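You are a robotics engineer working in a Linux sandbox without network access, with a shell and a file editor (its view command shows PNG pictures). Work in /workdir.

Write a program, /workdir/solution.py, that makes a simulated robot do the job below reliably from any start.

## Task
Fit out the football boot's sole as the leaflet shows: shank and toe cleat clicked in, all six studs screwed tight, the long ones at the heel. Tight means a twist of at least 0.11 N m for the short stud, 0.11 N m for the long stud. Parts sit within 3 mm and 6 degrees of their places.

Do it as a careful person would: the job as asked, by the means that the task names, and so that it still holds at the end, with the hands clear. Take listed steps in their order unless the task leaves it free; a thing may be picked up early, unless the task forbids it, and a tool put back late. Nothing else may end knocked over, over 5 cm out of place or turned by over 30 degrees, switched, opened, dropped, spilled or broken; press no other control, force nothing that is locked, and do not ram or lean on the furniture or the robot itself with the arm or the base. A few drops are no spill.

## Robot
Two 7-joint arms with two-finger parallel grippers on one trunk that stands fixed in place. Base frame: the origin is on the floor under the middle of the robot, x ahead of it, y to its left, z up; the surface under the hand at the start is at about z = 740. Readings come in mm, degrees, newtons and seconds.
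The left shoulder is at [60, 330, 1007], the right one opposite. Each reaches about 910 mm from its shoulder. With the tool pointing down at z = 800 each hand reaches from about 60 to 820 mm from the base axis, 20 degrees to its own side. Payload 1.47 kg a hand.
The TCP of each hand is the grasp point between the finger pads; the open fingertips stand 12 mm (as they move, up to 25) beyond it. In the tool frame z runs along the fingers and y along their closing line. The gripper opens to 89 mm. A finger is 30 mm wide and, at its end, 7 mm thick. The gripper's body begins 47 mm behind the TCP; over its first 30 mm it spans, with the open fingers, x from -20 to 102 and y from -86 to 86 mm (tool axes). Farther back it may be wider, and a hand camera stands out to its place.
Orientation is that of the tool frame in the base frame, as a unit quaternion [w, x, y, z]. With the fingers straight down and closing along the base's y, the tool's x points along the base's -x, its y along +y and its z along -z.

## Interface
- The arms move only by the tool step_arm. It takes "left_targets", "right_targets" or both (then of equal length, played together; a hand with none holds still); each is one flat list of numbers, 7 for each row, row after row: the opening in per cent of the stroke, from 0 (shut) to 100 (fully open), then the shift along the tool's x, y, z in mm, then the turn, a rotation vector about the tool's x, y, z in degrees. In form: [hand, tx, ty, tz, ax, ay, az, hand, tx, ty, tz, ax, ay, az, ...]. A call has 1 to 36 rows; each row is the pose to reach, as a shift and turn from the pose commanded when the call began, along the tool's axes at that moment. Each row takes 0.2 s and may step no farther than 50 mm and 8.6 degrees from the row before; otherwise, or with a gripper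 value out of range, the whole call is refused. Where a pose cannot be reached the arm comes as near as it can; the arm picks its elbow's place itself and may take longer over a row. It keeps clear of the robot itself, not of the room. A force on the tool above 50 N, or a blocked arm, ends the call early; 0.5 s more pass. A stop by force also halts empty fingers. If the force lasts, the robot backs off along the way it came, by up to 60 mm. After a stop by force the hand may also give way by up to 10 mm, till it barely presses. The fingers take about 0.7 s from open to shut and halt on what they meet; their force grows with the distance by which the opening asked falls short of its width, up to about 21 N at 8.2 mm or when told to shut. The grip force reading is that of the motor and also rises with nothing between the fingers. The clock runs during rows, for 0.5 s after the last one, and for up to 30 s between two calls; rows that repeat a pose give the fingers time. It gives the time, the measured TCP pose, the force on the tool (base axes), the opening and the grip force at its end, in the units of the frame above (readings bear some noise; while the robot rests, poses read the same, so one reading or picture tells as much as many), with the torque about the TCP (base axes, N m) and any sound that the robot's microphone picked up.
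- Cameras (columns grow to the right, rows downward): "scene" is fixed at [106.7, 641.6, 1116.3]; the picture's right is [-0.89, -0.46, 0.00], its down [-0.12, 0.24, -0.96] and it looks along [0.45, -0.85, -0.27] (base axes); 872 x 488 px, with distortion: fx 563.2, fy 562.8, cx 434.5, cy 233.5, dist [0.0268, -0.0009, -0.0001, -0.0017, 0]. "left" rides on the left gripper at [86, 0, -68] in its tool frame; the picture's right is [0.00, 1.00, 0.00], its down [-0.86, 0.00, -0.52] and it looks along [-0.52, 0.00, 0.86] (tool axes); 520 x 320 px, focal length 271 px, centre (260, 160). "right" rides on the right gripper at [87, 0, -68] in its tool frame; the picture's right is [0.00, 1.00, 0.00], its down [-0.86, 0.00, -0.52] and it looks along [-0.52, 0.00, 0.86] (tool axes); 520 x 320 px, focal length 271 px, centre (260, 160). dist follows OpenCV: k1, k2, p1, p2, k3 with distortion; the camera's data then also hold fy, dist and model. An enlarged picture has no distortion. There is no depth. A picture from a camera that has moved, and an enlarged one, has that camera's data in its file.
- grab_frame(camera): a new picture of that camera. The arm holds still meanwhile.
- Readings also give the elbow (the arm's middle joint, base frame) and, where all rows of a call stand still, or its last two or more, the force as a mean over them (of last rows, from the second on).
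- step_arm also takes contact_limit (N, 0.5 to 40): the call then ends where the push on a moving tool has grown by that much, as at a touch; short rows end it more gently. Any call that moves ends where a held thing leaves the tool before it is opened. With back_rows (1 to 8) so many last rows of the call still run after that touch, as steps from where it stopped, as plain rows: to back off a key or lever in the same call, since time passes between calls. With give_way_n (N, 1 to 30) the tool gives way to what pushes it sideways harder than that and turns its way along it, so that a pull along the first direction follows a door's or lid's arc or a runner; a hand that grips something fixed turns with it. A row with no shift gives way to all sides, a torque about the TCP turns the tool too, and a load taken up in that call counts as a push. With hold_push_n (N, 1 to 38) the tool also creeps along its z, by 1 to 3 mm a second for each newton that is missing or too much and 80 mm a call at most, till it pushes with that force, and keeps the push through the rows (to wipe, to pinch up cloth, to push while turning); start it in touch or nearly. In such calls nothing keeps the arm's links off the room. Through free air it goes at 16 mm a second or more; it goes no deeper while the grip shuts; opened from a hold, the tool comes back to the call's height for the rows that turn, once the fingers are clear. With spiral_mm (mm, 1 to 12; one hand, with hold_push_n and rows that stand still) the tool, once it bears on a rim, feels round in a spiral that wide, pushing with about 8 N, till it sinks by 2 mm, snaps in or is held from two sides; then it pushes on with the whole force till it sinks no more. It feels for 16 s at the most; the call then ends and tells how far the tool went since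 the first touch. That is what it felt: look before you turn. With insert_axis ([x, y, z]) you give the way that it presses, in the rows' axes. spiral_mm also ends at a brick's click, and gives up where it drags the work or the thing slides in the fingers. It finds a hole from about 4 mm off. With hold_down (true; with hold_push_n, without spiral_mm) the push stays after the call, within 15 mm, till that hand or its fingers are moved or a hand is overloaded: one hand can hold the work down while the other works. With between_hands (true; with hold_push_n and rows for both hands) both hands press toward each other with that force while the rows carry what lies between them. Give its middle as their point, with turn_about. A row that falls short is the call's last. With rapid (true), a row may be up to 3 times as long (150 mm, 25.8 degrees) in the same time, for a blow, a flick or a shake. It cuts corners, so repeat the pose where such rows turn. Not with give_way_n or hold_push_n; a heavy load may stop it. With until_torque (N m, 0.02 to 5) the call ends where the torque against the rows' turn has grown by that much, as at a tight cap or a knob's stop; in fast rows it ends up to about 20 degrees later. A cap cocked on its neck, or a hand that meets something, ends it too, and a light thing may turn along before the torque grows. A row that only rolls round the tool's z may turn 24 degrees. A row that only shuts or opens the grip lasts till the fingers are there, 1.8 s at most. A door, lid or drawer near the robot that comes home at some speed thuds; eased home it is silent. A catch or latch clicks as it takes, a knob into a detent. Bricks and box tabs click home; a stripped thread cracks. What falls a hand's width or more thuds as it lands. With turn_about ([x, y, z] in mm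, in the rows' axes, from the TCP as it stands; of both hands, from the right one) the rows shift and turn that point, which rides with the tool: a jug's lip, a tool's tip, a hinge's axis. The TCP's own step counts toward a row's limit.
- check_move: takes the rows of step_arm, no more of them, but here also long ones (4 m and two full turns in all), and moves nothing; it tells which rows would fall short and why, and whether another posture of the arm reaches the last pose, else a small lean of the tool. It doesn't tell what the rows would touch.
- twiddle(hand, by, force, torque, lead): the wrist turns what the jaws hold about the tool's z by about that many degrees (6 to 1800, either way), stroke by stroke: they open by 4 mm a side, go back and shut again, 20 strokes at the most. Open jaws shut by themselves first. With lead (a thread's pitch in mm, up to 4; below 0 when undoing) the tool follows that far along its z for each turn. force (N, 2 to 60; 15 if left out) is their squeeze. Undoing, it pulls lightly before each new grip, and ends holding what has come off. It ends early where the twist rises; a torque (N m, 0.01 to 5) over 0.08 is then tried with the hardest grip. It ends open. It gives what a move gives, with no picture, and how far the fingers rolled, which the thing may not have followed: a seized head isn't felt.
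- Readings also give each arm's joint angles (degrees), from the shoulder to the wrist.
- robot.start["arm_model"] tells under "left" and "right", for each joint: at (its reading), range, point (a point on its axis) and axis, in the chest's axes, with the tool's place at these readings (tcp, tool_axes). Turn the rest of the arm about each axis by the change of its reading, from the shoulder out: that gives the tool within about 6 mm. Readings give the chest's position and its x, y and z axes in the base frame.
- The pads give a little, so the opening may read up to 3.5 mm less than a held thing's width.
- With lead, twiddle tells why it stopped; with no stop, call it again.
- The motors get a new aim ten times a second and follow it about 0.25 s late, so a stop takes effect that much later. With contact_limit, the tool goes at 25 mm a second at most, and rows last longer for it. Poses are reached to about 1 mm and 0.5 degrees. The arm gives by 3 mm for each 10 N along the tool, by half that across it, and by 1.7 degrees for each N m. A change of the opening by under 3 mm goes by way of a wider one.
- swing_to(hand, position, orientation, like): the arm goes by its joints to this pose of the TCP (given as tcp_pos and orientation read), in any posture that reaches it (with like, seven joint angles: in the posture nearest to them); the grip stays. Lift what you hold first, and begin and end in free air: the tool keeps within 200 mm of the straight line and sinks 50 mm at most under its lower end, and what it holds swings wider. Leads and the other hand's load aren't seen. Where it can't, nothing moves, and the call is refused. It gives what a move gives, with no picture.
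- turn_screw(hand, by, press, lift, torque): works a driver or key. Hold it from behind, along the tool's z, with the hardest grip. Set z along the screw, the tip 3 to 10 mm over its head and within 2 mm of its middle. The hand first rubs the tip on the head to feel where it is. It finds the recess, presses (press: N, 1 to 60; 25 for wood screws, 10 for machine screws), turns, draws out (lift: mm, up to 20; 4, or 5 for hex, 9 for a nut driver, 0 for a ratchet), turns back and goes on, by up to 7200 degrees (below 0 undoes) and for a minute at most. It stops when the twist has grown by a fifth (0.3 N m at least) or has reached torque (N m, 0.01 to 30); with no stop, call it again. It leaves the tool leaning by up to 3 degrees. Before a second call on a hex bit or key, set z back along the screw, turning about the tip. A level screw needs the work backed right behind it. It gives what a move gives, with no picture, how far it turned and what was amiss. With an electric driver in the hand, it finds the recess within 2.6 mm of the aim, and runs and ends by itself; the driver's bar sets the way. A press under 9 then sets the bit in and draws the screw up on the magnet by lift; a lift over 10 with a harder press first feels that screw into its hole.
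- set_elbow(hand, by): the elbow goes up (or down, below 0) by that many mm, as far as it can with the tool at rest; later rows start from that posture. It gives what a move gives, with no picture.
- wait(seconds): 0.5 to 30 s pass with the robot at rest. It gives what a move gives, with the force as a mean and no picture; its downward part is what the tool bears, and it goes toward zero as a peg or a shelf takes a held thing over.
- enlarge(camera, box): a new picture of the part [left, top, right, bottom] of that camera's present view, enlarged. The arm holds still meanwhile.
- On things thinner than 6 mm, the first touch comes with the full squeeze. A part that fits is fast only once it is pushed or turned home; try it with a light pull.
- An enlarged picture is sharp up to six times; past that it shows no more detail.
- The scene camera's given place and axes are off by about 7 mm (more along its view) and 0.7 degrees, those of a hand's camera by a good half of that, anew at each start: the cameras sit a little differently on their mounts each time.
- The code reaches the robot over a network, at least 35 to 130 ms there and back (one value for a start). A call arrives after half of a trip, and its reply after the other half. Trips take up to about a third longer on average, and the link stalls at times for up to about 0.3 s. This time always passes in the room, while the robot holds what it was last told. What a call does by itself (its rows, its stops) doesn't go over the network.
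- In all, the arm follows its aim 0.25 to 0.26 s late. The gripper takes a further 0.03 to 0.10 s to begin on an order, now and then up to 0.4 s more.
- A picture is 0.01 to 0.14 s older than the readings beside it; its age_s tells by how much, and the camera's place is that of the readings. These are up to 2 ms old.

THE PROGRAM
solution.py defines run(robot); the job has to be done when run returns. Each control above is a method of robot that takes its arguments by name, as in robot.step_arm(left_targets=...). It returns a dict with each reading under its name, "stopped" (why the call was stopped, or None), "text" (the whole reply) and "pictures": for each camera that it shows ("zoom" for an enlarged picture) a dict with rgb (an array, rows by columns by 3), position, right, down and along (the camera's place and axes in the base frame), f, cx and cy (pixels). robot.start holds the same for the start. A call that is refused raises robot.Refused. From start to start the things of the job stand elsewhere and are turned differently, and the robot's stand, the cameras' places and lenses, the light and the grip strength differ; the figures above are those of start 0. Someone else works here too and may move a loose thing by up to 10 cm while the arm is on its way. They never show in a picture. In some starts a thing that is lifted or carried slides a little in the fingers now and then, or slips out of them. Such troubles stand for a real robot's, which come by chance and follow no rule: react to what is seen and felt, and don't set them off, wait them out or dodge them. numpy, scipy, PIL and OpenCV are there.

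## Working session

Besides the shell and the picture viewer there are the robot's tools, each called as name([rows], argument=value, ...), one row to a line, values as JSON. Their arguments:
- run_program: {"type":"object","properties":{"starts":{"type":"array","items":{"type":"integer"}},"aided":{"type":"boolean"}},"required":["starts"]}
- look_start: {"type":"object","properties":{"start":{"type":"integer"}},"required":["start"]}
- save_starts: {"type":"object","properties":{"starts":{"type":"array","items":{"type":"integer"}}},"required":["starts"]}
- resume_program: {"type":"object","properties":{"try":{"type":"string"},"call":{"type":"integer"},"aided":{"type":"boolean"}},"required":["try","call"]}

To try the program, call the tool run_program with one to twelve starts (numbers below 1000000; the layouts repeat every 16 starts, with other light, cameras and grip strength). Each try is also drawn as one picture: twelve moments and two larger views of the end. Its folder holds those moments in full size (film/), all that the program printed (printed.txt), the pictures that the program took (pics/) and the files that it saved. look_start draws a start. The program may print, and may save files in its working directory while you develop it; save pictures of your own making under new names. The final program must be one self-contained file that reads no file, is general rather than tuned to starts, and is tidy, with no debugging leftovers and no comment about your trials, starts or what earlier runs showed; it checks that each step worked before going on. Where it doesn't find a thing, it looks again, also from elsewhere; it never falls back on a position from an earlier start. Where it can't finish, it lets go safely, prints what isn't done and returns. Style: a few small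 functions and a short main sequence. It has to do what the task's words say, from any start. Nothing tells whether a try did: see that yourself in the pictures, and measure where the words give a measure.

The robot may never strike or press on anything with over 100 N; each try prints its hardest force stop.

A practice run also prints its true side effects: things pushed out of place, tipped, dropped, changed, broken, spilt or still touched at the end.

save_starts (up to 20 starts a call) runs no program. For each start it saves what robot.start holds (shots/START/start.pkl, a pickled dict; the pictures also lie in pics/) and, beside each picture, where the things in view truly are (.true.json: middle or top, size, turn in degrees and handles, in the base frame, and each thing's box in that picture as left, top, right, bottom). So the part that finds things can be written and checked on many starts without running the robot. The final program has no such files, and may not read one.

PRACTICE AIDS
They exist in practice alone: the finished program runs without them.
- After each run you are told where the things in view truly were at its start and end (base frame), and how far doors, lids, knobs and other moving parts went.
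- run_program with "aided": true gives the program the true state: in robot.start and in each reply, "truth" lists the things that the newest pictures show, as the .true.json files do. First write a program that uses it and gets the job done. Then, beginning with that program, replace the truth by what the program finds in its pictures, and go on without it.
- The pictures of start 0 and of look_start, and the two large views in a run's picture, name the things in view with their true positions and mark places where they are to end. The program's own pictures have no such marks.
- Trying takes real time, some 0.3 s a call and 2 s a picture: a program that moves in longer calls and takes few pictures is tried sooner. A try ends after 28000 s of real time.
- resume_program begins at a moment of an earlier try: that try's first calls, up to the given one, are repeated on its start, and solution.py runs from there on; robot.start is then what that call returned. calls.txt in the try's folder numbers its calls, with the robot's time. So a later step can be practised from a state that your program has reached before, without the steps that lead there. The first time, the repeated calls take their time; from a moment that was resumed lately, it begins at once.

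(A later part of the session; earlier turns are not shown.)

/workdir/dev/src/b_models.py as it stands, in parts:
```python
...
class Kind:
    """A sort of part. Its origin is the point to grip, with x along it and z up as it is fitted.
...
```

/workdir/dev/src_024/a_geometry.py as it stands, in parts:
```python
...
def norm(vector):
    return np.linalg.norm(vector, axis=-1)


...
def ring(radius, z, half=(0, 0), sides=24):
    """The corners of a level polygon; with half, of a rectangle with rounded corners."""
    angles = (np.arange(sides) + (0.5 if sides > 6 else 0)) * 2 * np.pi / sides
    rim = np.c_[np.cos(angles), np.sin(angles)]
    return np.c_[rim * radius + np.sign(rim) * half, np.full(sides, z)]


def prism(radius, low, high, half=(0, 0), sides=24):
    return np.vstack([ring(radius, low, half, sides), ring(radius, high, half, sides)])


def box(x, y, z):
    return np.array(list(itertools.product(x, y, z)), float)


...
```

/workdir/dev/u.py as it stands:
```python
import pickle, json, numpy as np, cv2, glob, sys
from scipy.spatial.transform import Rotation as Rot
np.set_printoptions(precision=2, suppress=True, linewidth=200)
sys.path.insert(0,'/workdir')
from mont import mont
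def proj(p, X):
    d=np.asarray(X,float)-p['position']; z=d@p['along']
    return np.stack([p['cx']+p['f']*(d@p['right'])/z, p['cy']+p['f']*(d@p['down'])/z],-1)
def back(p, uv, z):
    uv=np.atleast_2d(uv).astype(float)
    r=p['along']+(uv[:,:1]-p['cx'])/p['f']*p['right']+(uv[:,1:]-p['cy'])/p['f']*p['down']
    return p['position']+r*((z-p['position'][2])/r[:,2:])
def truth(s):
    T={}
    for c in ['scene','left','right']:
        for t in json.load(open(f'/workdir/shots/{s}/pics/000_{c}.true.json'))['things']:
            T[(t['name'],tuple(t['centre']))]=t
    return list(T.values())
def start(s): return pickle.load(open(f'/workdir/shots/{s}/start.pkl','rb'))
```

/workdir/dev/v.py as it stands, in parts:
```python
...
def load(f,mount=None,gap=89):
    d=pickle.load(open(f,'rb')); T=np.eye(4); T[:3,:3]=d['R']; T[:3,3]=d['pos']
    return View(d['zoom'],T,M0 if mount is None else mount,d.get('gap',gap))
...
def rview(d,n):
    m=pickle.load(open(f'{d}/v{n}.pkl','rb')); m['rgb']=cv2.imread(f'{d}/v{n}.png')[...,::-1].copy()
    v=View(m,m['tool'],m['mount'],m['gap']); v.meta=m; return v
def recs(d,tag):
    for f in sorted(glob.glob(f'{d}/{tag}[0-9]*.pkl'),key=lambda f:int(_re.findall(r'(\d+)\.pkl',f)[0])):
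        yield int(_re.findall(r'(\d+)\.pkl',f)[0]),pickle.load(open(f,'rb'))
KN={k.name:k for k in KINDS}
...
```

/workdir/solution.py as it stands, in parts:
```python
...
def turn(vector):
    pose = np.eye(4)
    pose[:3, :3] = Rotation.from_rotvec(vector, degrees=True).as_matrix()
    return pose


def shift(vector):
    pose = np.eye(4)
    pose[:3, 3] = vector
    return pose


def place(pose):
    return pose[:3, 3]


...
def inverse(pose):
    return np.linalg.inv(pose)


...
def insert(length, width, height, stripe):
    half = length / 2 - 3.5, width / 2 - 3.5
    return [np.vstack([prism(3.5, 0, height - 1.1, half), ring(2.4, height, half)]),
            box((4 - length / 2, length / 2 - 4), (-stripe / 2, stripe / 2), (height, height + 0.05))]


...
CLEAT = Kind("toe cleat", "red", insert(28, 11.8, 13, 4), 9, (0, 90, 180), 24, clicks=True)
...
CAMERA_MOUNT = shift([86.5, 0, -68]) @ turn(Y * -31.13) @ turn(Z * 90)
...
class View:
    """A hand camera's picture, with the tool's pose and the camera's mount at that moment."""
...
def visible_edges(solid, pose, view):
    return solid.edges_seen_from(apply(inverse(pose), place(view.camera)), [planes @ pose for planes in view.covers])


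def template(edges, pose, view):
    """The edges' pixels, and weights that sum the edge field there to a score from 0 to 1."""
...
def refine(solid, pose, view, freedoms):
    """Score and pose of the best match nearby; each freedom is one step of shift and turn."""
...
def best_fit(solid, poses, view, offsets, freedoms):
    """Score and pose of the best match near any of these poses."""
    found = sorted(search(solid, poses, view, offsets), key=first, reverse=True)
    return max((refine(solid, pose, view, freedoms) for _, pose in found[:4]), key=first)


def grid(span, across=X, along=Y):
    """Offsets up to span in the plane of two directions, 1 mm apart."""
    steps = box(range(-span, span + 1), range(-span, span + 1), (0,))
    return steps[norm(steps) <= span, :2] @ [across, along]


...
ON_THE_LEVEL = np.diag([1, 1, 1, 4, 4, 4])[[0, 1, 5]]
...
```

run_program(starts=[208,209,210,211,212,213,214,215,216,217,218,219], aided=false)

```text
start 208: the program ran to its end; ended at 1566 s after 491 calls; force stops 0; side effects: none; picture: runs/025_start208/film.png
truly, at the start (base frame, mm): forefoot rail middle [761.0, 55.0, 744.0], turned 154.0 degrees; forefoot rail middle [522.0, 222.0, 744.0], turned 22.0 degrees; heel bridge middle [501.0, 135.0, 744.0], turned -116.0 degrees; arch shank middle [697.0, 108.0, 746.0], turned 98.0 degrees; toe cleat middle [585.0, 101.0, 747.0], turned 21.0 degrees; short stud middle [405.0, -94.0, 750.0], turned 161.0 degrees; short stud middle [427.0, -332.0, 750.0], turned -177.0 degrees; short stud middle [655.0, -237.0, 750.0], turned 120.0 degrees; short stud middle [589.0, -325.0, 760.0], turned -39.0 degrees; long stud middle [505.0, -322.0, 752.0], turned 131.0 degrees; long stud middle [585.0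, -418.0, 752.0], turned -113.0 degrees
truly, at the end (base frame, mm): forefoot rail middle [568.0, -121.0, 877.0], turned 90.0 degrees; forefoot rail middle [618.0, -120.0, 877.0], turned 90.0 degrees; heel bridge middle [595.0, -14.0, 877.0], turned 180.0 degrees; arch shank middle [595.0, -58.0, 879.0], turned 90.0 degrees; toe cleat middle [591.0, -177.0, 880.0], turned -90.0 degrees; short stud middle [569.0, -145.0, 885.0], turned 44.0 degrees; short stud middle [618.0, -145.0, 885.0], turned 105.0 degrees; short stud middle [569.0, -97.0, 885.0], turned 105.0 degrees; short stud middle [618.0, -97.0, 885.0], turned -133.0 degrees; long stud middle [575.0, -14.0, 887.0], turned 44.0 degrees; long stud middle [616.0, -14.0, 887.0], turned 75.0 degrees

start 209: the program ran to its end; ended at 1551 s after 490 calls; force stops 0; side effects: none; picture: runs/025_start209/film.png
truly, at the start (base frame, mm): forefoot rail middle [326.0, 132.0, 744.0], turned -169.0 degrees; forefoot rail middle [290.0, 255.0, 744.0], turned -179.0 degrees; heel bridge middle [396.0, 296.0, 744.0], turned -124.0 degrees; arch shank middle [587.0, 207.0, 746.0], turned -2.0 degrees; toe cleat middle [565.0, 137.0, 747.0], turned -133.0 degrees; short stud middle [287.0, -102.0, 750.0], turned 133.0 degrees; short stud middle [324.0, -242.0, 750.0], turned -141.0 degrees; short stud middle [538.0, -112.0, 750.0], turned -160.0 degrees; short stud middle [439.0, -175.0, 760.0], turned -39.0 degrees; long stud middle [242.0, -115.0, 752.0], turned 154.0 degrees; long stud middle [565.0, -201.0, 752.0], turned 112.0 degrees
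truly, at the end (base frame, mm): forefoot rail middle [468.0, 29.0, 877.0], turned 90.0 degrees; forefoot rail middle [418.0, 29.0, 877.0], turned 90.0 degrees; heel bridge middle [445.0, 136.0, 877.0], turned 180.0 degrees; arch shank middle [445.0, 92.0, 879.0], turned -90.0 degrees; toe cleat middle [441.0, -27.0, 880.0], turned -90.0 degrees; short stud middle [467.0, 5.0, 885.0], turned 42.0 degrees; short stud middle [418.0, 53.0, 885.0], turned 104.0 degrees; short stud middle [418.0, 5.0, 885.0], turned 103.0 degrees; short stud middle [467.0, 53.0, 885.0], turned -136.0 degrees; long stud middle [424.0, 136.0, 887.0], turned 105.0 degrees; long stud middle [465.0, 136.0, 887.0], turned 73.0 degrees; red scrap tray middle [475.0, 740.0, 760.0], turned -90.0 degrees; new roughing drum middle [315.0, 780.0, 758.0], turned -90.0 degrees

start 210: the program ran to its end; ended at 1632 s after 538 calls; force stops 0; side effects: none; picture: runs/025_start210/film.png
truly, at the start (base frame, mm): forefoot rail middle [430.0, 65.0, 744.0], turned -1.0 degrees; forefoot rail middle [462.0, 142.0, 744.0], turned -176.0 degrees; heel bridge middle [527.0, 146.0, 744.0], turned -83.0 degrees; arch shank middle [661.0, 163.0, 746.0], turned 90.0 degrees; toe cleat middle [622.0, 196.0, 747.0], turned 88.0 degrees; short stud middle [541.0, -229.0, 760.0], turned -90.0 degrees; short stud middle [398.0, -298.0, 750.0], turned -163.0 degrees; short stud middle [654.0, -200.0, 750.0], turned 116.0 degrees; short stud middle [589.0, -275.0, 760.0], turned -39.0 degrees; long stud middle [466.0, -255.0, 752.0], turned -87.0 degrees; long stud middle [743.0, -218.0, 752.0], turned 142.0 degrees
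truly, at the end (base frame, mm): forefoot rail middle [618.0, -70.0, 877.0], turned 90.0 degrees; forefoot rail middle [569.0, -71.0, 877.0], turned 90.0 degrees; heel bridge middle [595.0, 36.0, 877.0], turned -180.0 degrees; arch shank middle [595.0, -8.0, 879.0], turned 90.0 degrees; toe cleat middle [591.0, -127.0, 880.0], turned 90.0 degrees; short stud middle [618.0, -47.0, 885.0], turned 166.0 degrees; short stud middle [618.0, -95.0, 885.0], turned 103.0 degrees; short stud middle [569.0, -95.0, 885.0], turned -15.0 degrees; short stud middle [569.0, -47.0, 885.0], turned -135.0 degrees; long stud middle [574.0, 36.0, 887.0], turned 165.0 degrees; long stud middle [615.0, 36.0, 887.0], turned 45.0 degrees; new roughing drum middle [465.0, 680.0, 758.0], turned -90.0 degrees; red scrap tray middle [625.0, 640.0, 760.0], turned -90.0 degrees; brass brush middle [595.0, 880.0, 844.0], turned -90.0 degrees; spindle guard middle [608.0, 880.0, 847.0], turned -90.0 degrees; worn roughing drum middle [595.0, 880.0, 800.0], turned -90.0 degrees
Trying again: the toe cleat does not sit in its place.
Trying again: the toe cleat does not sit in its place.

start 211: the program ran to its end; ended at 1816 s after 624 calls; force stops 0; side effects: none; picture: runs/025_start211/film.png
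truly, at the start (base frame, mm): forefoot rail middle [487.0, 172.0, 744.0], turned -175.0 degrees; forefoot rail middle [566.0, 270.0, 744.0], turned 68.0 degrees; heel bridge middle [380.0, 201.0, 744.0], turned -104.0 degrees; arch shank middle [580.0, 179.0, 746.0], turned 77.0 degrees; toe cleat middle [603.0, 69.0, 747.0], turned 180.0 degrees; short stud middle [407.0, -133.0, 748.0], turned -31.0 degrees; short stud middle [410.0, -269.0, 750.0], turned 161.0 degrees; short stud middle [464.0, -130.0, 748.0], turned -2.0 degrees; short stud middle [566.0, -155.0, 750.0], turned 7.0 degrees; long stud middle [441.0, -225.0, 762.0], turned -22.0 degrees; long stud middle [646.0, -205.0, 752.0], turned -135.0 degrees
truly, at the end (base frame, mm): forefoot rail middle [469.0, -21.0, 877.0], turned 90.0 degrees; forefoot rail middle [518.0, -21.0, 877.0], turned -90.0 degrees; heel bridge middle [494.0, 86.0, 877.0], turned 0.0 degrees; arch shank middle [495.0, 42.0, 879.0], turned -90.0 degrees; toe cleat middle [491.0, -77.0, 880.0], turned -90.0 degrees; short stud middle [468.0, 3.0, 885.0], turned 48.0 degrees; short stud middle [518.0, -45.0, 885.0], turned 136.0 degrees; short stud middle [517.0, 3.0, 885.0], turned 105.0 degrees; short stud middle [469.0, -45.0, 885.0], turned -75.0 degrees; long stud middle [515.0, 86.0, 887.0], turned -139.0 degrees; long stud middle [474.0, 86.0, 887.0], turned -165.0 degrees; red scrap tray middle [525.0, 690.0, 760.0], turned -90.0 degrees; new roughing drum middle [365.0, 730.0, 758.0], turned -90.0 degrees; spindle guard middle [508.0, 930.0, 847.0], turned -90.0 degrees

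start 212: the program ran to its end; ended at 1754 s after 596 calls; force stops 0; side effects: none; picture: runs/025_start212/film.png
truly, at the start (base frame, mm): forefoot rail middle [337.0, -50.0, 744.0], turned 136.0 degrees; forefoot rail middle [343.0, 124.0, 744.0], turned 64.0 degrees; heel bridge middle [545.0, 152.0, 744.0], turned -98.0 degrees; arch shank middle [612.0, 301.0, 746.0], turned -162.0 degrees; toe cleat middle [548.0, 89.0, 747.0], turned -124.0 degrees; short stud middle [338.0, -119.0, 750.0], turned 107.0 degrees; short stud middle [392.0, -393.0, 750.0], turned -8.0 degrees; short stud middle [491.0, -216.0, 748.0], turned 102.0 degrees; short stud middle [548.0, -286.0, 750.0], turned -157.0 degrees; long stud middle [402.0, -329.0, 749.0], turned 43.0 degrees; long stud middle [489.0, -371.0, 762.0], turned -5.0 degrees
truly, at the end (base frame, mm): forefoot rail middle [518.0, -121.0, 877.0], turned -89.0 degrees; forefoot rail middle [469.0, -121.0, 877.0], turned 91.0 degrees; heel bridge middle [495.0, -14.0, 877.0], turned 0.0 degrees; arch shank middle [495.0, -58.0, 879.0], turned 90.0 degrees; toe cleat middle [491.0, -177.0, 880.0], turned -90.0 degrees; short stud middle [518.0, -145.0, 885.0], turned -14.0 degrees; short stud middle [468.0, -97.0, 885.0], turned -76.0 degrees; short stud middle [517.0, -97.0, 885.0], turned 103.0 degrees; short stud middle [468.0, -145.0, 885.0], turned 105.0 degrees; long stud middle [516.0, -14.0, 887.0], turned -46.0 degrees; long stud middle [475.0, -14.0, 887.0], turned -73.0 degrees
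Trying again: the right arm was stopped: stopped in row 3 (right hand): the held thing left the tool; the commanded pose is now the measured one.

start 213: the program ran to its end; ended at 1589 s after 520 calls; force stops 0; side effects: none; picture: runs/025_start213/film.png
truly, at the start (base frame, mm): forefoot rail middle [342.0, 10.0, 744.0], turned 76.0 degrees; forefoot rail middle [625.0, 193.0, 744.0], turned 74.0 degrees; heel bridge middle [575.0, 320.0, 744.0], turned -55.0 degrees; arch shank middle [678.0, 301.0, 746.0], turned 118.0 degrees; toe cleat middle [730.0, 254.0, 747.0], turned -141.0 degrees; short stud middle [455.0, 4.0, 750.0], turned 133.0 degrees; short stud middle [415.0, -190.0, 750.0], turned 54.0 degrees; short stud middle [539.0, -129.0, 760.0], turned -56.0 degrees; short stud middle [539.0, -175.0, 760.0], turned -39.0 degrees; long stud middle [377.0, -139.0, 752.0], turned -168.0 degrees; long stud middle [458.0, -251.0, 750.0], turned -81.0 degrees
truly, at the end (base frame, mm): forefoot rail middle [567.0, 29.0, 877.0], turned 90.0 degrees; forefoot rail middle [518.0, 29.0, 877.0], turned -90.0 degrees; heel bridge middle [546.0, 136.0, 877.0], turned 0.0 degrees; arch shank middle [545.0, 92.0, 879.0], turned 90.0 degrees; toe cleat middle [541.0, -27.0, 880.0], turned -90.0 degrees; short stud middle [568.0, 53.0, 885.0], turned 174.0 degrees; short stud middle [519.0, 5.0, 885.0], turned -14.0 degrees; short stud middle [518.0, 53.0, 885.0], turned -75.0 degrees; short stud middle [568.0, 5.0, 885.0], turned -135.0 degrees; long stud middle [524.0, 136.0, 887.0], turned 108.0 degrees; long stud middle [566.0, 136.0, 887.0], turned -15.0 degrees; red scrap tray middle [575.0, 740.0, 760.0], turned -90.0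 degrees
Trying again: the toe cleat is not clicked in.

start 214: the program ran to its end; ended at 1707 s after 583 calls; force stops 0; side effects: none; picture: runs/025_start214/film.png
truly, at the start (base frame, mm): forefoot rail middle [553.0, 146.0, 744.0], turned 153.0 degrees; forefoot rail middle [348.0, 275.0, 744.0], turned 49.0 degrees; heel bridge middle [417.0, 247.0, 744.0], turned -73.0 degrees; arch shank middle [601.0, 418.0, 746.0], turned -59.0 degrees; toe cleat middle [572.0, 326.0, 747.0], turned 154.0 degrees; short stud middle [291.0, 29.0, 750.0], turned -3.0 degrees; short stud middle [391.0, -221.0, 760.0], turned -73.0 degrees; short stud middle [353.0, 13.0, 750.0], turned 127.0 degrees; short stud middle [439.0, -175.0, 760.0], turned -39.0 degrees; long stud middle [281.0, -34.0, 752.0], turned -66.0 degrees; long stud middle [527.0, -227.0, 752.0], turned 62.0 degrees; leaflet middle [736.0, 145.0, 873.0], turned -95.0 degrees
truly, at the end (base frame, mm): forefoot rail middle [468.0, 29.0, 877.0], turned 90.0 degrees; forefoot rail middle [419.0, 29.0, 877.0], turned -90.0 degrees; heel bridge middle [445.0, 136.0, 877.0], turned 180.0 degrees; arch shank middle [445.0, 92.0, 879.0], turned -90.0 degrees; toe cleat middle [441.0, -27.0, 880.0], turned 90.0 degrees; short stud middle [418.0, 5.0, 885.0], turned -135.0 degrees; short stud middle [418.0, 53.0, 885.0], turned -105.0 degrees; short stud middle [467.0, 53.0, 885.0], turned 166.0 degrees; short stud middle [467.0, 5.0, 885.0], turned -133.0 degrees; long stud middle [424.0, 136.0, 887.0], turned -133.0 degrees; long stud middle [465.0, 136.0, 887.0], turned 17.0 degrees; red scrap tray middle [475.0, 740.0, 760.0], turned -90.0 degrees
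Trying again: the forefoot rail did not come up.
Trying again: the left arm was stopped: stopped in row 13 (left hand): the held thing left the tool; the commanded pose is now the measured one.
Trying again: the left arm was stopped: stopped in row 8 (left hand): the held thing left the tool; the commanded pose is now the measured one.

start 215: the program ran to its end; ended at 1757 s after 540 calls; force stops 0; side effects: none; picture: runs/025_start215/film.png
truly, at the start (base frame, mm): forefoot rail middle [535.0, 280.0, 744.0], turned 109.0 degrees; forefoot rail middle [523.0, 134.0, 744.0], turned 133.0 degrees; heel bridge middle [761.0, 231.0, 744.0], turned -64.0 degrees; arch shank middle [686.0, 327.0, 746.0], turned -122.0 degrees; toe cleat middle [786.0, 122.0, 747.0], turned 103.0 degrees; short stud middle [493.0, -60.0, 750.0], turned -178.0 degrees; short stud middle [529.0, -315.0, 750.0], turned 162.0 degrees; short stud middle [639.0, -179.0, 760.0], turned -56.0 degrees; short stud middle [639.0, -225.0, 760.0], turned -39.0 degrees; long stud middle [480.0, -237.0, 752.0], turned -95.0 degrees; long stud middle [639.0, -271.0, 762.0], turned -5.0 degrees
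truly, at the end (base frame, mm): forefoot rail middle [619.0, -21.0, 877.0], turned 90.0 degrees; forefoot rail middle [667.0, -21.0, 877.0], turned 90.0 degrees; heel bridge middle [646.0, 86.0, 877.0], turned 0.0 degrees; arch shank middle [645.0, 42.0, 879.0], turned 90.0 degrees; toe cleat middle [641.0, -77.0, 880.0], turned 89.0 degrees; short stud middle [668.0, -45.0, 885.0], turned 43.0 degrees; short stud middle [618.0, -45.0, 885.0], turned 104.0 degrees; short stud middle [668.0, 3.0, 885.0], turned -79.0 degrees; short stud middle [618.0, 3.0, 885.0], turned -138.0 degrees; long stud middle [625.0, 86.0, 887.0], turned 105.0 degrees; long stud middle [666.0, 86.0, 887.0], turned -77.0 degrees; red scrap tray middle [675.0, 690.0, 760.0], turned -90.0 degrees

start 216: the program ran to its end; ended at 1579 s after 507 calls; force stops 0; side effects: none; picture: runs/025_start216/film.png
truly, at the start (base frame, mm): forefoot rail middle [557.0, 97.0, 744.0], turned 155.0 degrees; forefoot rail middle [343.0, 40.0, 744.0], turned -129.0 degrees; heel bridge middle [431.0, 303.0, 744.0], turned -70.0 degrees; arch shank middle [552.0, 396.0, 746.0], turned 6.0 degrees; toe cleat middle [536.0, 308.0, 747.0], turned 7.0 degrees; short stud middle [361.0, -115.0, 750.0], turned -141.0 degrees; short stud middle [253.0, -187.0, 750.0], turned 50.0 degrees; short stud middle [537.0, 43.0, 750.0], turned -12.0 degrees; short stud middle [582.0, -111.0, 750.0], turned -74.0 degrees; long stud middle [255.0, -118.0, 752.0], turned -48.0 degrees; long stud middle [597.0, -221.0, 752.0], turned -162.0 degrees; leaflet middle [730.0, 21.0, 873.0], turned -90.0 degrees
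truly, at the end (base frame, mm): forefoot rail middle [467.0, 30.0, 877.0], turned 90.0 degrees; forefoot rail middle [419.0, 29.0, 877.0], turned -90.0 degrees; heel bridge middle [445.0, 137.0, 877.0], turned 0.0 degrees; arch shank middle [445.0, 92.0, 879.0], turned -90.0 degrees; toe cleat middle [441.0, -27.0, 880.0], turned 90.0 degrees; short stud middle [467.0, 53.0, 885.0], turned 163.0 degrees; short stud middle [467.0, 5.0, 885.0], turned -75.0 degrees; short stud middle [418.0, 53.0, 885.0], turned 164.0 degrees; short stud middle [418.0, 5.0, 885.0], turned 164.0 degrees; long stud middle [424.0, 136.0, 887.0], turned -135.0 degrees; long stud middle [465.0, 136.0, 887.0], turned -168.0 degrees

start 217: the program ran to its end; ended at 1585 s after 517 calls; force stops 0; side effects: none; picture: runs/025_start217/film.png
truly, at the start (base frame, mm): forefoot rail middle [627.0, 258.0, 744.0], turned 81.0 degrees; forefoot rail middle [468.0, 304.0, 744.0], turned -137.0 degrees; heel bridge middle [542.0, 155.0, 744.0], turned -87.0 degrees; arch shank middle [448.0, 213.0, 746.0], turned -109.0 degrees; toe cleat middle [706.0, 10.0, 747.0], turned 166.0 degrees; short stud middle [422.0, -163.0, 750.0], turned 45.0 degrees; short stud middle [409.0, -351.0, 750.0], turned 136.0 degrees; short stud middle [526.0, -177.0, 750.0], turned 32.0 degrees; short stud middle [539.0, -275.0, 760.0], turned -39.0 degrees; long stud middle [358.0, -281.0, 752.0], turned -81.0 degrees; long stud middle [539.0, -321.0, 762.0], turned -5.0 degrees
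truly, at the end (base frame, mm): forefoot rail middle [568.0, -71.0, 877.0], turned -90.0 degrees; forefoot rail middle [518.0, -71.0, 877.0], turned 90.0 degrees; heel bridge middle [545.0, 36.0, 877.0], turned 180.0 degrees; arch shank middle [545.0, -8.0, 879.0], turned 90.0 degrees; toe cleat middle [541.0, -127.0, 880.0], turned 90.0 degrees; short stud middle [519.0, -95.0, 885.0], turned -17.0 degrees; short stud middle [567.0, -95.0, 885.0], turned 42.0 degrees; short stud middle [567.0, -47.0, 885.0], turned -46.0 degrees; short stud middle [519.0, -47.0, 885.0], turned -138.0 degrees; long stud middle [524.0, 36.0, 887.0], turned -167.0 degrees; long stud middle [566.0, 36.0, 887.0], turned -136.0 degrees
Trying again: the toe cleat is not clicked in.

start 218: the program ran to its end; ended at 1787 s after 623 calls; force stops 0; side effects: none; picture: runs/025_start218/film.png
truly, at the start (base frame, mm): forefoot rail middle [562.0, 124.0, 744.0], turned 9.0 degrees; forefoot rail middle [367.0, 381.0, 744.0], turned -150.0 degrees; heel bridge middle [340.0, 221.0, 744.0], turned -90.0 degrees; arch shank middle [683.0, 339.0, 746.0], turned 171.0 degrees; toe cleat middle [551.0, 307.0, 747.0], turned -103.0 degrees; short stud middle [292.0, 32.0, 750.0], turned -95.0 degrees; short stud middle [418.0, -266.0, 750.0], turned 109.0 degrees; short stud middle [557.0, -110.0, 750.0], turned 140.0 degrees; short stud middle [554.0, -44.0, 750.0], turned 96.0 degrees; long stud middle [256.0, -154.0, 752.0], turned 99.0 degrees; long stud middle [628.0, -108.0, 752.0], turned 9.0 degrees
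truly, at the end (base frame, mm): forefoot rail middle [468.0, 29.0, 877.0], turned -90.0 degrees; forefoot rail middle [419.0, 29.0, 877.0], turned 90.0 degrees; heel bridge middle [446.0, 136.0, 877.0], turned 0.0 degrees; arch shank middle [445.0, 92.0, 879.0], turned 90.0 degrees; toe cleat middle [441.0, -27.0, 880.0], turned -90.0 degrees; short stud middle [419.0, 53.0, 885.0], turned 136.0 degrees; short stud middle [467.0, 53.0, 885.0], turned -77.0 degrees; short stud middle [418.0, 5.0, 885.0], turned 45.0 degrees; short stud middle [468.0, 5.0, 885.0], turned -14.0 degrees; long stud middle [465.0, 136.0, 887.0], turned 45.0 degrees; long stud middle [424.0, 136.0, 887.0], turned -104.0 degrees
Trying again: the short stud did not come up.

start 219: the program ran to its end; ended at 1577 s after 504 calls; force stops 0; side effects: none; picture: runs/025_start219/film.png
truly, at the start (base frame, mm): forefoot rail middle [472.0, 196.0, 744.0], turned -39.0 degrees; forefoot rail middle [716.0, 9.0, 744.0], turned 178.0 degrees; heel bridge middle [549.0, 265.0, 744.0], turned -85.0 degrees; arch shank middle [661.0, 194.0, 746.0], turned 109.0 degrees; toe cleat middle [696.0, 131.0, 747.0], turned -146.0 degrees; short stud middle [449.0, -60.0, 750.0], turned -39.0 degrees; short stud middle [541.0, -271.0, 760.0], turned -73.0 degrees; short stud middle [657.0, -128.0, 750.0], turned -92.0 degrees; short stud middle [703.0, -123.0, 750.0], turned 53.0 degrees; long stud middle [541.0, -225.0, 762.0], turned -22.0 degrees; long stud middle [706.0, -270.0, 752.0], turned 55.0 degrees
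truly, at the end (base frame, mm): forefoot rail middle [618.0, -21.0, 877.0], turned -90.0 degrees; forefoot rail middle [569.0, -21.0, 877.0], turned 90.0 degrees; heel bridge middle [595.0, 86.0, 877.0], turned 0.0 degrees; arch shank middle [595.0, 42.0, 879.0], turned 90.0 degrees; toe cleat middle [591.0, -77.0, 880.0], turned -90.0 degrees; short stud middle [569.0, -45.0, 885.0], turned 165.0 degrees; short stud middle [568.0, 3.0, 885.0], turned -135.0 degrees; short stud middle [617.0, 3.0, 885.0], turned 45.0 degrees; short stud middle [618.0, -45.0, 885.0], turned -77.0 degrees; long stud middle [615.0, 86.0, 887.0], turned 164.0 degrees; long stud middle [574.0, 86.0, 887.0], turned -14.0 degrees
Trying again: the forefoot rail did not come up.
```

View /workdir/runs/025_start210/film.png

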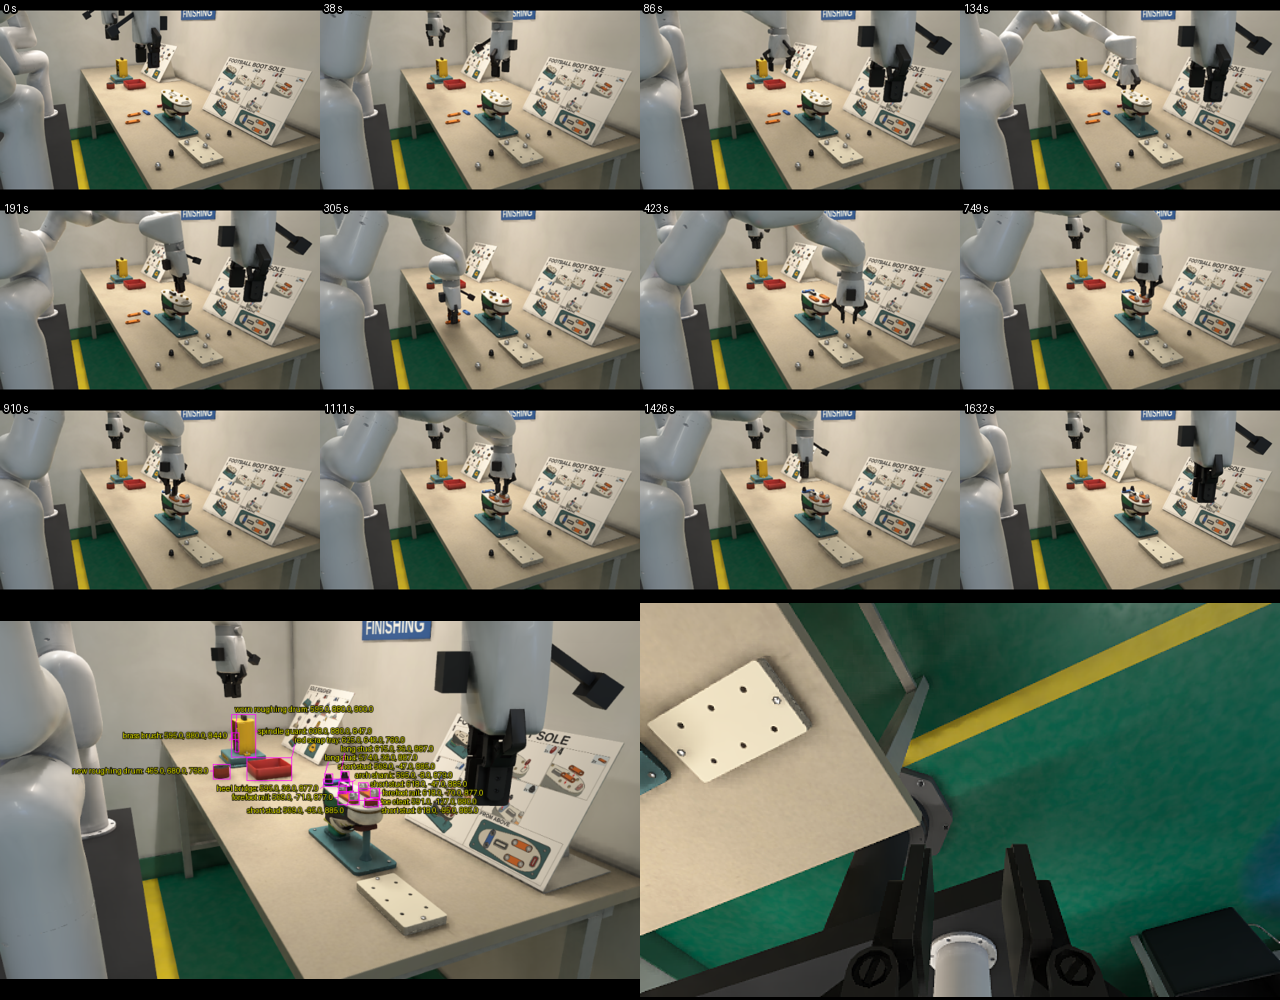

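```bash
cd /workdir; cp -r dev/src dev/src_025; cp solution.py dev/solution_025.py; ls runs/025_start210 runs/025_start210/film; ls runs/025_start210/pics | grep png | tr '\n' ' '; sed -n 100,190p runs/025_start210/calls.txt | cut -c1-110 | grep -v "step_arm *$" | head -100
```

```text
runs/025_start210:
calls.txt
film
film.png
pics
printed.txt
solution.py

runs/025_start210/film:
00_0s.png
01_38s.png
02_86s.png
03_134s.png
04_191s.png
05_305s.png
06_423s.png
07_749s.png
08_910s.png
09_1111s.png
10_1426s.png
11_1632s.png
000_left.png 000_right.png 000_scene.png 007_left.png 009_zoom.png 012_zoom.png 014_zoom.png 017_zoom.png 019_zoom.png 026_zoom.png 028_zoom.png 031_zoom.png 033_zoom.png 036_zoom.png 041_left.png 042_zoom.png 043_zoom.png 044_zoom.png 046_zoom.png 047_zoom.png 048_zoom.png 050_zoom.png 051_zoom.png 055_left.png 057_left.png 058_zoom.png 059_zoom.png 060_zoom.png 063_left.png 064_zoom.png 066_zoom.png 067_zoom.png 074_right.png 075_zoom.png 077_right.png 078_zoom.png 079_zoom.png 082_right.png 084_right.png 092_zoom.png 107_zoom.png 116_zoom.png 120_zoom.png 136_zoom.png 146_zoom.png 151_zoom.png 153_zoom.png 167_zoom.png 177_zoom.png 182_zoom.png 184_zoom.png 198_zoom.png 207_zoom.png 210_zoom.png 224_zoom.png 233_zoom.png 238_zoom.png 253_zoom.png 261_zoom.png 266_zoom.png 279_zoom.png 288_zoom.png 293_zoom.png 307_zoom.png 317_zoom.png 346_zoom.png 360_zoom.png 370_zoom.png 398_zoom.png 412_zoom.png 421_zoom.png 448_zoom.png 462_zoom.png 471_zoom.png 498_zoom.png 512_zoom.png 522_zoom.png 549_zoom.png 563_zoom.png 572_zoom.png 110 193.8 s enlarge
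119 207.8 s enlarge
121 212.9 s swing_to
123 216.1 s enlarge
125 217.7 s enlarge
138 235.6 s enlarge
147 251.8 s enlarge
149 255.8 s swing_to
151 259.0 s enlarge
153 260.9 s enlarge
166 279.8 s enlarge
174 292.2 s enlarge
177 296.3 s enlarge
190 317.0 s enlarge
```

```bash
cd /workdir; cat mont.py; python3 - <<'P'
import cv2,numpy as np
ims=[cv2.imread(f'runs/025_start210/pics/{n}_zoom.png') for n in (116,136,146,151,153,177,182,207)]
print([i.shape for i in ims])
ims=[cv2.resize(i,(320,320)) for i in ims]
cv2.imwrite('m_025a.png',np.vstack([np.hstack(ims[:4]),np.hstack(ims[4:])]))
P
cat runs/025_start210/pics/146_zoom.json
```

```text
import sys, cv2, numpy as np
def mont(files, cols, out, scale=1.0, label=True):
    ims=[cv2.imread(f) if isinstance(f,str) else f for f in files]
    h=max(i.shape[0] for i in ims); w=max(i.shape[1] for i in ims)
    rows=(len(ims)+cols-1)//cols
    M=np.zeros((rows*h,cols*w,3),np.uint8)
    for k,i in enumerate(ims):
        i=i.copy()
        if label and isinstance(files[k],str): cv2.putText(i,'/'.join(files[k].split('/')[-3:]),(3,12),0,0.4,(0,255,255),1)
        M[(k//cols)*h:(k//cols)*h+i.shape[0],(k%cols)*w:(k%cols)*w+i.shape[1]]=i
    if scale!=1: M=cv2.resize(M,None,fx=scale,fy=scale,interpolation=cv2.INTER_AREA if scale<1 else cv2.INTER_CUBIC)
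    cv2.imwrite(out,M)
if __name__=='__main__':
    mont(sys.argv[4:],int(sys.argv[2]),sys.argv[1],float(sys.argv[3]))
[(320, 520, 3), (320, 520, 3), (320, 520, 3), (320, 520, 3), (320, 520, 3), (320, 520, 3), (320, 520, 3), (320, 520, 3)]
{"position": [660.0, -126.1, 1046.2], "right": [0.0112, -0.9999, -0.0014], "down": [-0.9333, -0.0109, 0.3588], "along": [-0.3588, -0.0026, -0.9334], "f": 952.7, "cx": 279.3, "cy": 133.6, "age_s": 0.046}
```

View /workdir/m_025a.png

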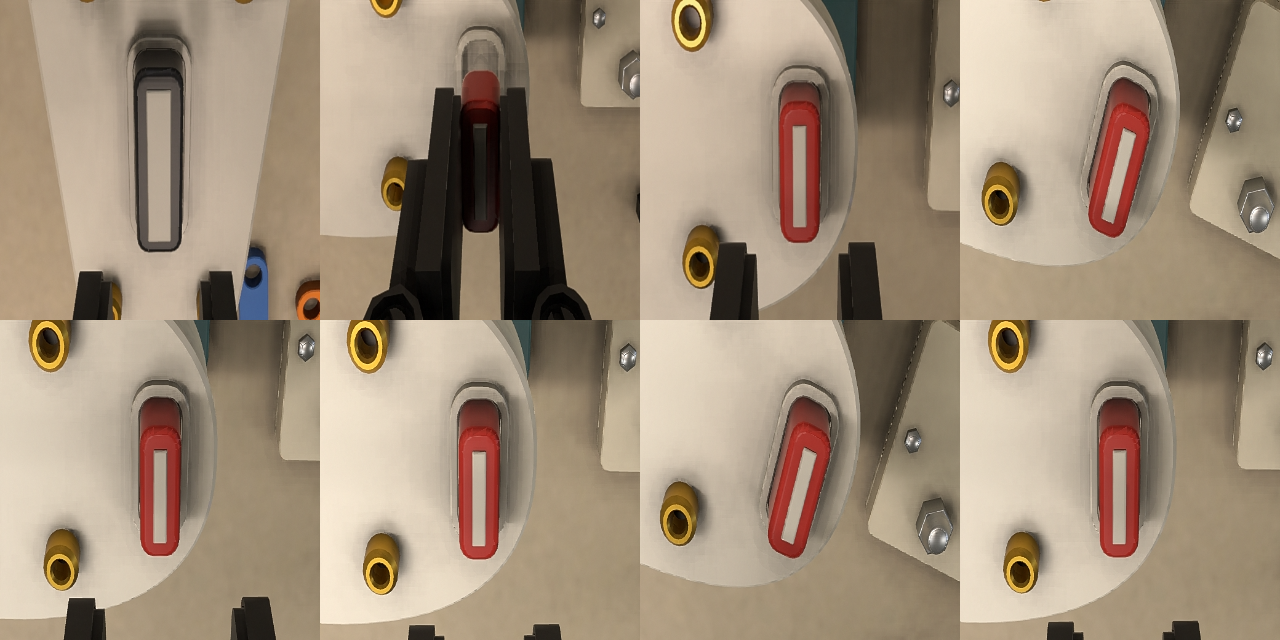

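```bash
cd /workdir/dev; export OMP_NUM_THREADS=1 OPENBLAS_NUM_THREADS=1; cat > t80.py <<'P'
import sys,json,glob; sys.path.insert(0,'/workdir')
from solution import *
np.set_printoptions(precision=2,suppress=True)
def pview(f,gap=16):
    j=json.load(open(f.replace('.png','.json'))); cam=np.eye(4)
    R=np.array([j['right'],j['down'],j['along']]).T; cam[:3,:3]=Rotation.from_matrix(R).as_matrix(); cam[:3,3]=j['position']
    return View(dict(rgb=cv2.imread(f)[...,::-1].copy(),f=j['f'],cx=j['cx'],cy=j['cy']),cam@inverse(CAMERA_MOUNT),CAMERA_MOUNT,gap)
if __name__=='__main__':
    goal=shift([593-1.85,-71-56.3,873+9]); out=[]
    for n,g in ((146,16),(151,89),(177,16),(182,89),(207,16)):
        v=pview(f'/workdir/runs/025_start210/pics/{n}_zoom.png',g)
        s,seen=best_fit(CLEAT.solid,[goal@turn(Z*y) for y in (-4,0,4)],v,grid(6),ON_THE_LEVEL)
        s2,seen2=refine(CLEAT.solid,goal,v,ON_THE_LEVEL)
        print(n,round(s,2),place(seen)-place(goal),round(s2,2),place(seen2)-place(goal))
        im=cv2.resize(v.rgb[...,::-1],None,fx=3,fy=3,interpolation=cv2.INTER_CUBIC)
        for p in template(visible_edges(CLEAT.solid,seen,v),seen,v)[0]: cv2.circle(im,tuple(((p+.5)*3-.5).round().astype(int)),2,(0,255,0),-1)
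        out.append(im[150:800,600:960])
    cv2.imwrite('/workdir/m_025b.png',np.hstack(out[::2]))
P
python3 t80.py; grep -h "on sole toe cleat" ../runs/0{19,20,23,24}_*/log.txt | sed 's/.*cleat //; s/|.*//; s/  */ /g; s/ 0\. \]/]/; s/score //; s/yaw.*//' | tr '\n' ';'; echo; grep -h "on sole shank" ../runs/0{19,20,23,24}_*/log.txt | sed 's/.*shank //; s/|.*//; s/  */ /g; s/ 0\. \]/]/; s/score //; s/yaw.*//' | tr '\n' ';'
```

```text
146 0.77 [-1.1   4.36  0.  ] 0.38 [-0.87  1.05  0.  ]
151 0.72 [-0.85 -2.3   0.  ] 0.72 [-0.86 -2.31  0.  ]
177 0.72 [-1.94 -2.    0.  ] 0.72 [-1.93 -2.    0.  ]
182 0.73 [-0.93 -2.48  0.  ] 0.41 [-1.01  0.14  0.  ]
207 0.75 [-2.04 -1.69  0.  ] 0.75 [-2.04 -1.7   0.  ]
True 0.77 off [-0.8 0.6] ;True 0.78 off [-0.8 0.1] ;True 0.75 off [-0.6 0.3] ;True 0.76 off [-0.6 -0.1] ;True 0.75 off [-0.7 0.2] ;True 0.69 off [-1. -0.3] ;True 0.77 off [-0.6 0.1] ;True 0.77 off [-1.3 0.3] ;True 0.75 off [-0.8 0.2] ;True 0.76 off [-0.9 -0.] ;True 0.75 off [-0.5 0.2] ;True 0.74 off [-0.7 0.1] ;True 0.77 off [-0.3 0.3] ;True 0.76 off [-1.1 0.2] ;False 0.40 off [3.7 3.4] ;True 0.69 off [-0.8 -0.4] ;True 0.76 off [-0.2 0.1] ;True 0.74 off [-0.2 0.3] ;True 0.77 off [-0.3 -0.] ;True 0.73 off [-0.7 0.3] ;True 0.78 off [-0.8 0.] ;True 0.77 off [-1.3 -0.1] ;True 0.78 off [-0.3 0.4] ;False 0.36 off [3.3 2.8] ;True 0.73 off [-1. -0.1] ;True 0.75 off [-0.5 0.2] ;True 0.74 off [-0.5 0.2] ;True 0.76 off [-0.5 0.] ;True 0.77 off [-1.6 -0.1] ;False 0.39 off [4.2 3.1] ;True 0.77 off [-0.5 0.3] ;True 0.74 off [-0.9 0.3] ;True 0.76 off [-0.3 0.7] ;True 0.75 off [-1. 0.2] ;True 0.76 off [-0.7 0.3] ;True 0.77 off [-0.6 0.1] ;True 0.75 off [-0.8 0.3] ;True 0.76 off [-0.9 0.1] ;False 0.71 off [-1.8 -0.4] ;True 0.74 off [-1.5 0.4] ;True 0.74 off [-1. 0.4] ;True 0.77 off [-0.9 0.2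] ;True 0.75 off [-0.7 0.1] ;True 0.74 off [-1.1 0.4] ;True 0.74 off [0.2 0.2] ;True 0.76 off [-1.1 -0.1] ;True 0.75 off [-1. -0.1] ;True 0.73 off [-1.2 0.2] ;True 0.76 off [-0.7 0.2] ;True 0.76 off [-0.6 0.5] ;True 0.76 off [-0.9 0.2] ;True 0.74 off [-0.9 0.3] ;True 0.74 off [-0.4 0.2] ;True 0.74 off [-1. 0.4] ;True 0.74 off [-0.8 0.3] ;
True 0.80 off [0.2 0.6] ;True 0.80 off [-0.1 0.4] ;True 0.81 off [ 0.3 -0.1] ;True 0.80 off [0. 0. 0.] ;True 0.78 off [-0.1 0.4] ;True 0.80 off [-0.5 0.2] ;False 0.44 off [ 3.6 -2.8] ;False 0.44 off [ 2.8 -2.8] ;False 0.44 off [ 3.3 -2.8] ;False 0.45 off [ 3.3 -2.6] ;False 0.43 off [ 3.5 -3.1] ;False 0.44 off [ 3.5 -2.9] ;False 0.44 off [ 3.3 -2.7] ;False 0.43 off [ 3.3 -2.7] ;False 0.44 off [ 3.6 -2.9] ;True 0.80 off [0.1 0.4] ;True 0.79 off [0.1 0.4] ;False 0.45 off [ 3.7 -2.7] ;True 0.80 off [-0.3 0.1] ;True 0.80 off [-0.4 0.1] ;True 0.80 off [0.1 0.4] ;True 0.80 off [-0.3 0.5] ;True 0.81 off [0.1 0.1] ;True 0.82 off [0.1 0.5] ;True 0.81 off [-0.3 0.2] ;False 0.43 off [3.4 3.] ;True 0.76 off [ 0.3 -0.7] ;True 0.80 off [-0.3 0.4] ;True 0.80 off [0.3 0.1] ;False 0.41 off [ 3.2 -2.8] ;True 0.80 off [0. 0.2] ;True 0.80 off [-0.2 0.7] ;True 0.80 off [0.2 0.6] ;False 0.40 off [ 3.4 -4.7] ;False 0.42 off [ 3.2 -3.3] ;True 0.80 off [-0.3 0.5] ;True 0.81 off [0.1 0.2] ;True 0.80 off [-0.3 0.1] ;True 0.81 off [0.2 0.5] ;True 0.79 off [-0. 0.1] ;True 0.79 off [-0.1 0.6] ;True 0.81 off [0.1 0.6] ;True 0.79 off [0.5 0.6] ;True 0.79 off [0. 0.1] ;True 0.79 off [0.2 0.6] ;False 0.41 off [ 3.4 -4.5] ;True 0.80 off [0.1 0.2] ;True 0.81 off [-0.1 0.6] ;True 0.82 off [0.1 0.3] ;True 0.78 off [ 0.2 -0.4] ;True 0.81 off [0. 0.3] ;True 0.81 off [0.1 0.] ;True 0.81 off [0.2 0.4] ;True 0.71 off [-1.1 -0.2] ;True 0.81 off [ 0.3 -0.4] ;True 0.80 off [-0.2 0.6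] ;True 0.79 off [-0.3 0.6] ;True 0.80 off [0.2 0.7] ;True 0.82 off [-0.3 0.6] ;True 0.80 off [-0.2 0.4] ;True 0.80 off [0.1 0.6] ;True 0.81 off [-0.2 0.5] ;True 0.80 off [0. 0.3] ;True 0.79 off [ 0.1 -0.1] ;True 0.81 off [-0.2 0.3] ;True 0.80 off [0. 0.5] ;
```

View /workdir/m_025b.png

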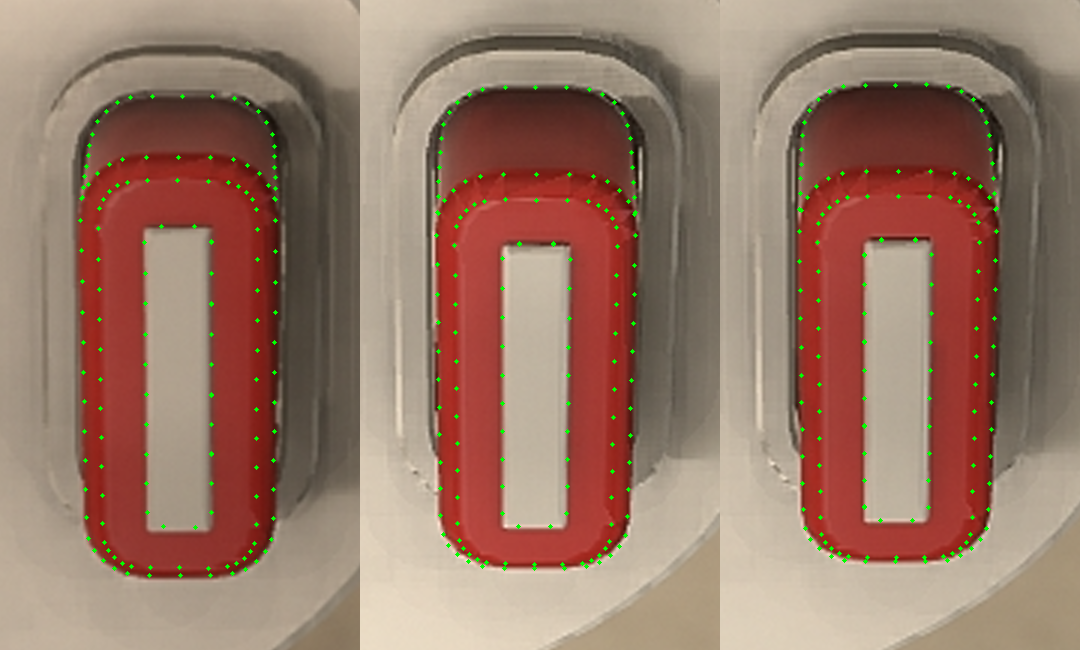

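```bash
cd /workdir/dev; export OMP_NUM_THREADS=1 OPENBLAS_NUM_THREADS=1; cat v.py | head -30; cat > t81.py <<'P'
from v import *
import sys
name=sys.argv[1]; K0=KN[name]
dims={'shank':(44,15.6,8),'toe cleat':(28,11.8,4)}[name]
cases=[]
for d in sorted(glob.glob('/workdir/runs/02[034]_start*')):
    for n,r in recs(d,'sole'):
        if r['kind']==name and norm(place(r['seen'])-place(r['pose']))<2.2:
            try: cases.append((rview(d,n),r['pose']))
            except Exception as e: pass
print(len(cases))
def ins(length,width,height,stripe,ch):
    half = length / 2 - 3.5, width / 2 - 3.5
    return [np.vstack([prism(3.5, 0, height - ch, half), ring(3.5-ch, height, half)]), box((4 - length / 2, length / 2 - 4), (-stripe / 2, stripe / 2), (height, height + 0.05))]
for h in {'shank':(11.5,12,12.5),'toe cleat':(13,13.5,14,14.5)}[name]:
    K=Kind(name,K0.colour,ins(dims[0],dims[1],h,dims[2],1.1),K0.grip_height,K0.tilts,K0.safe_tilt)
    R=[]
    for v,pose in cases:
        s,seen=best_fit(K.solid,[pose],v,grid(3),ON_THE_LEVEL); off=place(seen)-place(pose)
        away=(place(pose)-place(v.camera))*[1,1,0]; away/=norm(away)
        R.append([s,*off[:2],off@away,norm(off)])
    R=np.array(R); print(name,h,'mean',R.mean(0).round(3).tolist(),'sd',R.std(0).round(2).tolist(),'max',R[:,4].max().round(2),flush=True)
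P
(python3 t81.py shank & python3 t81.py "toe cleat"; wait) 2>&1 | tail -20
```

```text
from u import *
import glob as _g, time
for _f in sorted(_g.glob('/workdir/dev/src/*.py')): exec(compile(open(_f).read(),_f,'exec'))
M0=CAMERA_MOUNT
def load(f,mount=None,gap=89):
    d=pickle.load(open(f,'rb')); T=np.eye(4); T[:3,:3]=d['R']; T[:3,3]=d['pos']
    return View(d['zoom'],T,M0 if mount is None else mount,d.get('gap',gap))
def draw(view,solid,pose,im=None,col=(0,255,0),k=1):
    if im is None: im=cv2.resize(view.rgb[...,::-1],None,fx=k,fy=k,interpolation=cv2.INTER_CUBIC)
    P,T,L=visible_edges(solid,pose,view)
    a=(view.pixels(apply(pose,P-T*L[:,None]/4))+.5)*k-.5; b=(view.pixels(apply(pose,P+T*L[:,None]/4))+.5)*k-.5
    for p,q in zip(a,b): cv2.line(im,tuple((p*16).astype(int)),tuple((q*16).astype(int)),col,1,cv2.LINE_AA,4)
    return im
def dataset(s):
    d=f'/workdir/runs/009_start{s}'; M,B=pickle.load(open(d+'/cal.pkl','rb')); T=pickle.load(open(d+'/truth.pkl','rb'))
    return d,M,B@shift(-Z*136),T['things']
import os,re as _re
def rview(d,n):
    m=pickle.load(open(f'{d}/v{n}.pkl','rb')); m['rgb']=cv2.imread(f'{d}/v{n}.png')[...,::-1].copy()
    v=View(m,m['tool'],m['mount'],m['gap']); v.meta=m; return v
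def recs(d,tag):
    for f in sorted(glob.glob(f'{d}/{tag}[0-9]*.pkl'),key=lambda f:int(_re.findall(r'(\d+)\.pkl',f)[0])):
        yield int(_re.findall(r'(\d+)\.pkl',f)[0]),pickle.load(open(f,'rb'))
KN={k.name:k for k in KINDS}
def rboot(d): return next(recs(d,'boot'))[1]['boot']
39
toe cleat 13 mean [0.75, -0.791, 0.168, 0.788, 0.854] sd [0.02, 0.38, 0.22, 0.38, 0.34] max 1.83
39
shank 11.5 mean [0.799, -0.01, 0.3, 0.407, 0.467] sd [0.02, 0.26, 0.33, 0.23, 0.22] max 1.1
toe cleat 13.5 mean [0.747, -0.567, 0.178, 0.562, 0.666] sd [0.02, 0.38, 0.2, 0.38, 0.31] max 1.66
shank 12 mean [0.8, -0.006, 0.14, 0.167, 0.312] sd [0.02, 0.24, 0.22, 0.23, 0.17] max 0.87
toe cleat 14 mean [0.731, -0.324, 0.187, 0.317, 0.504] sd [0.02, 0.37, 0.19, 0.37, 0.25] max 1.36
shank 12.5 mean [0.788, -0.001, -0.037, -0.064, 0.272] sd [0.01, 0.21, 0.21, 0.22, 0.14] max 0.6
toe cleat 14.5 mean [0.717, 0.017, 0.196, -0.026, 0.415] sd [0.02, 0.39, 0.19, 0.38, 0.22] max 1.07
```

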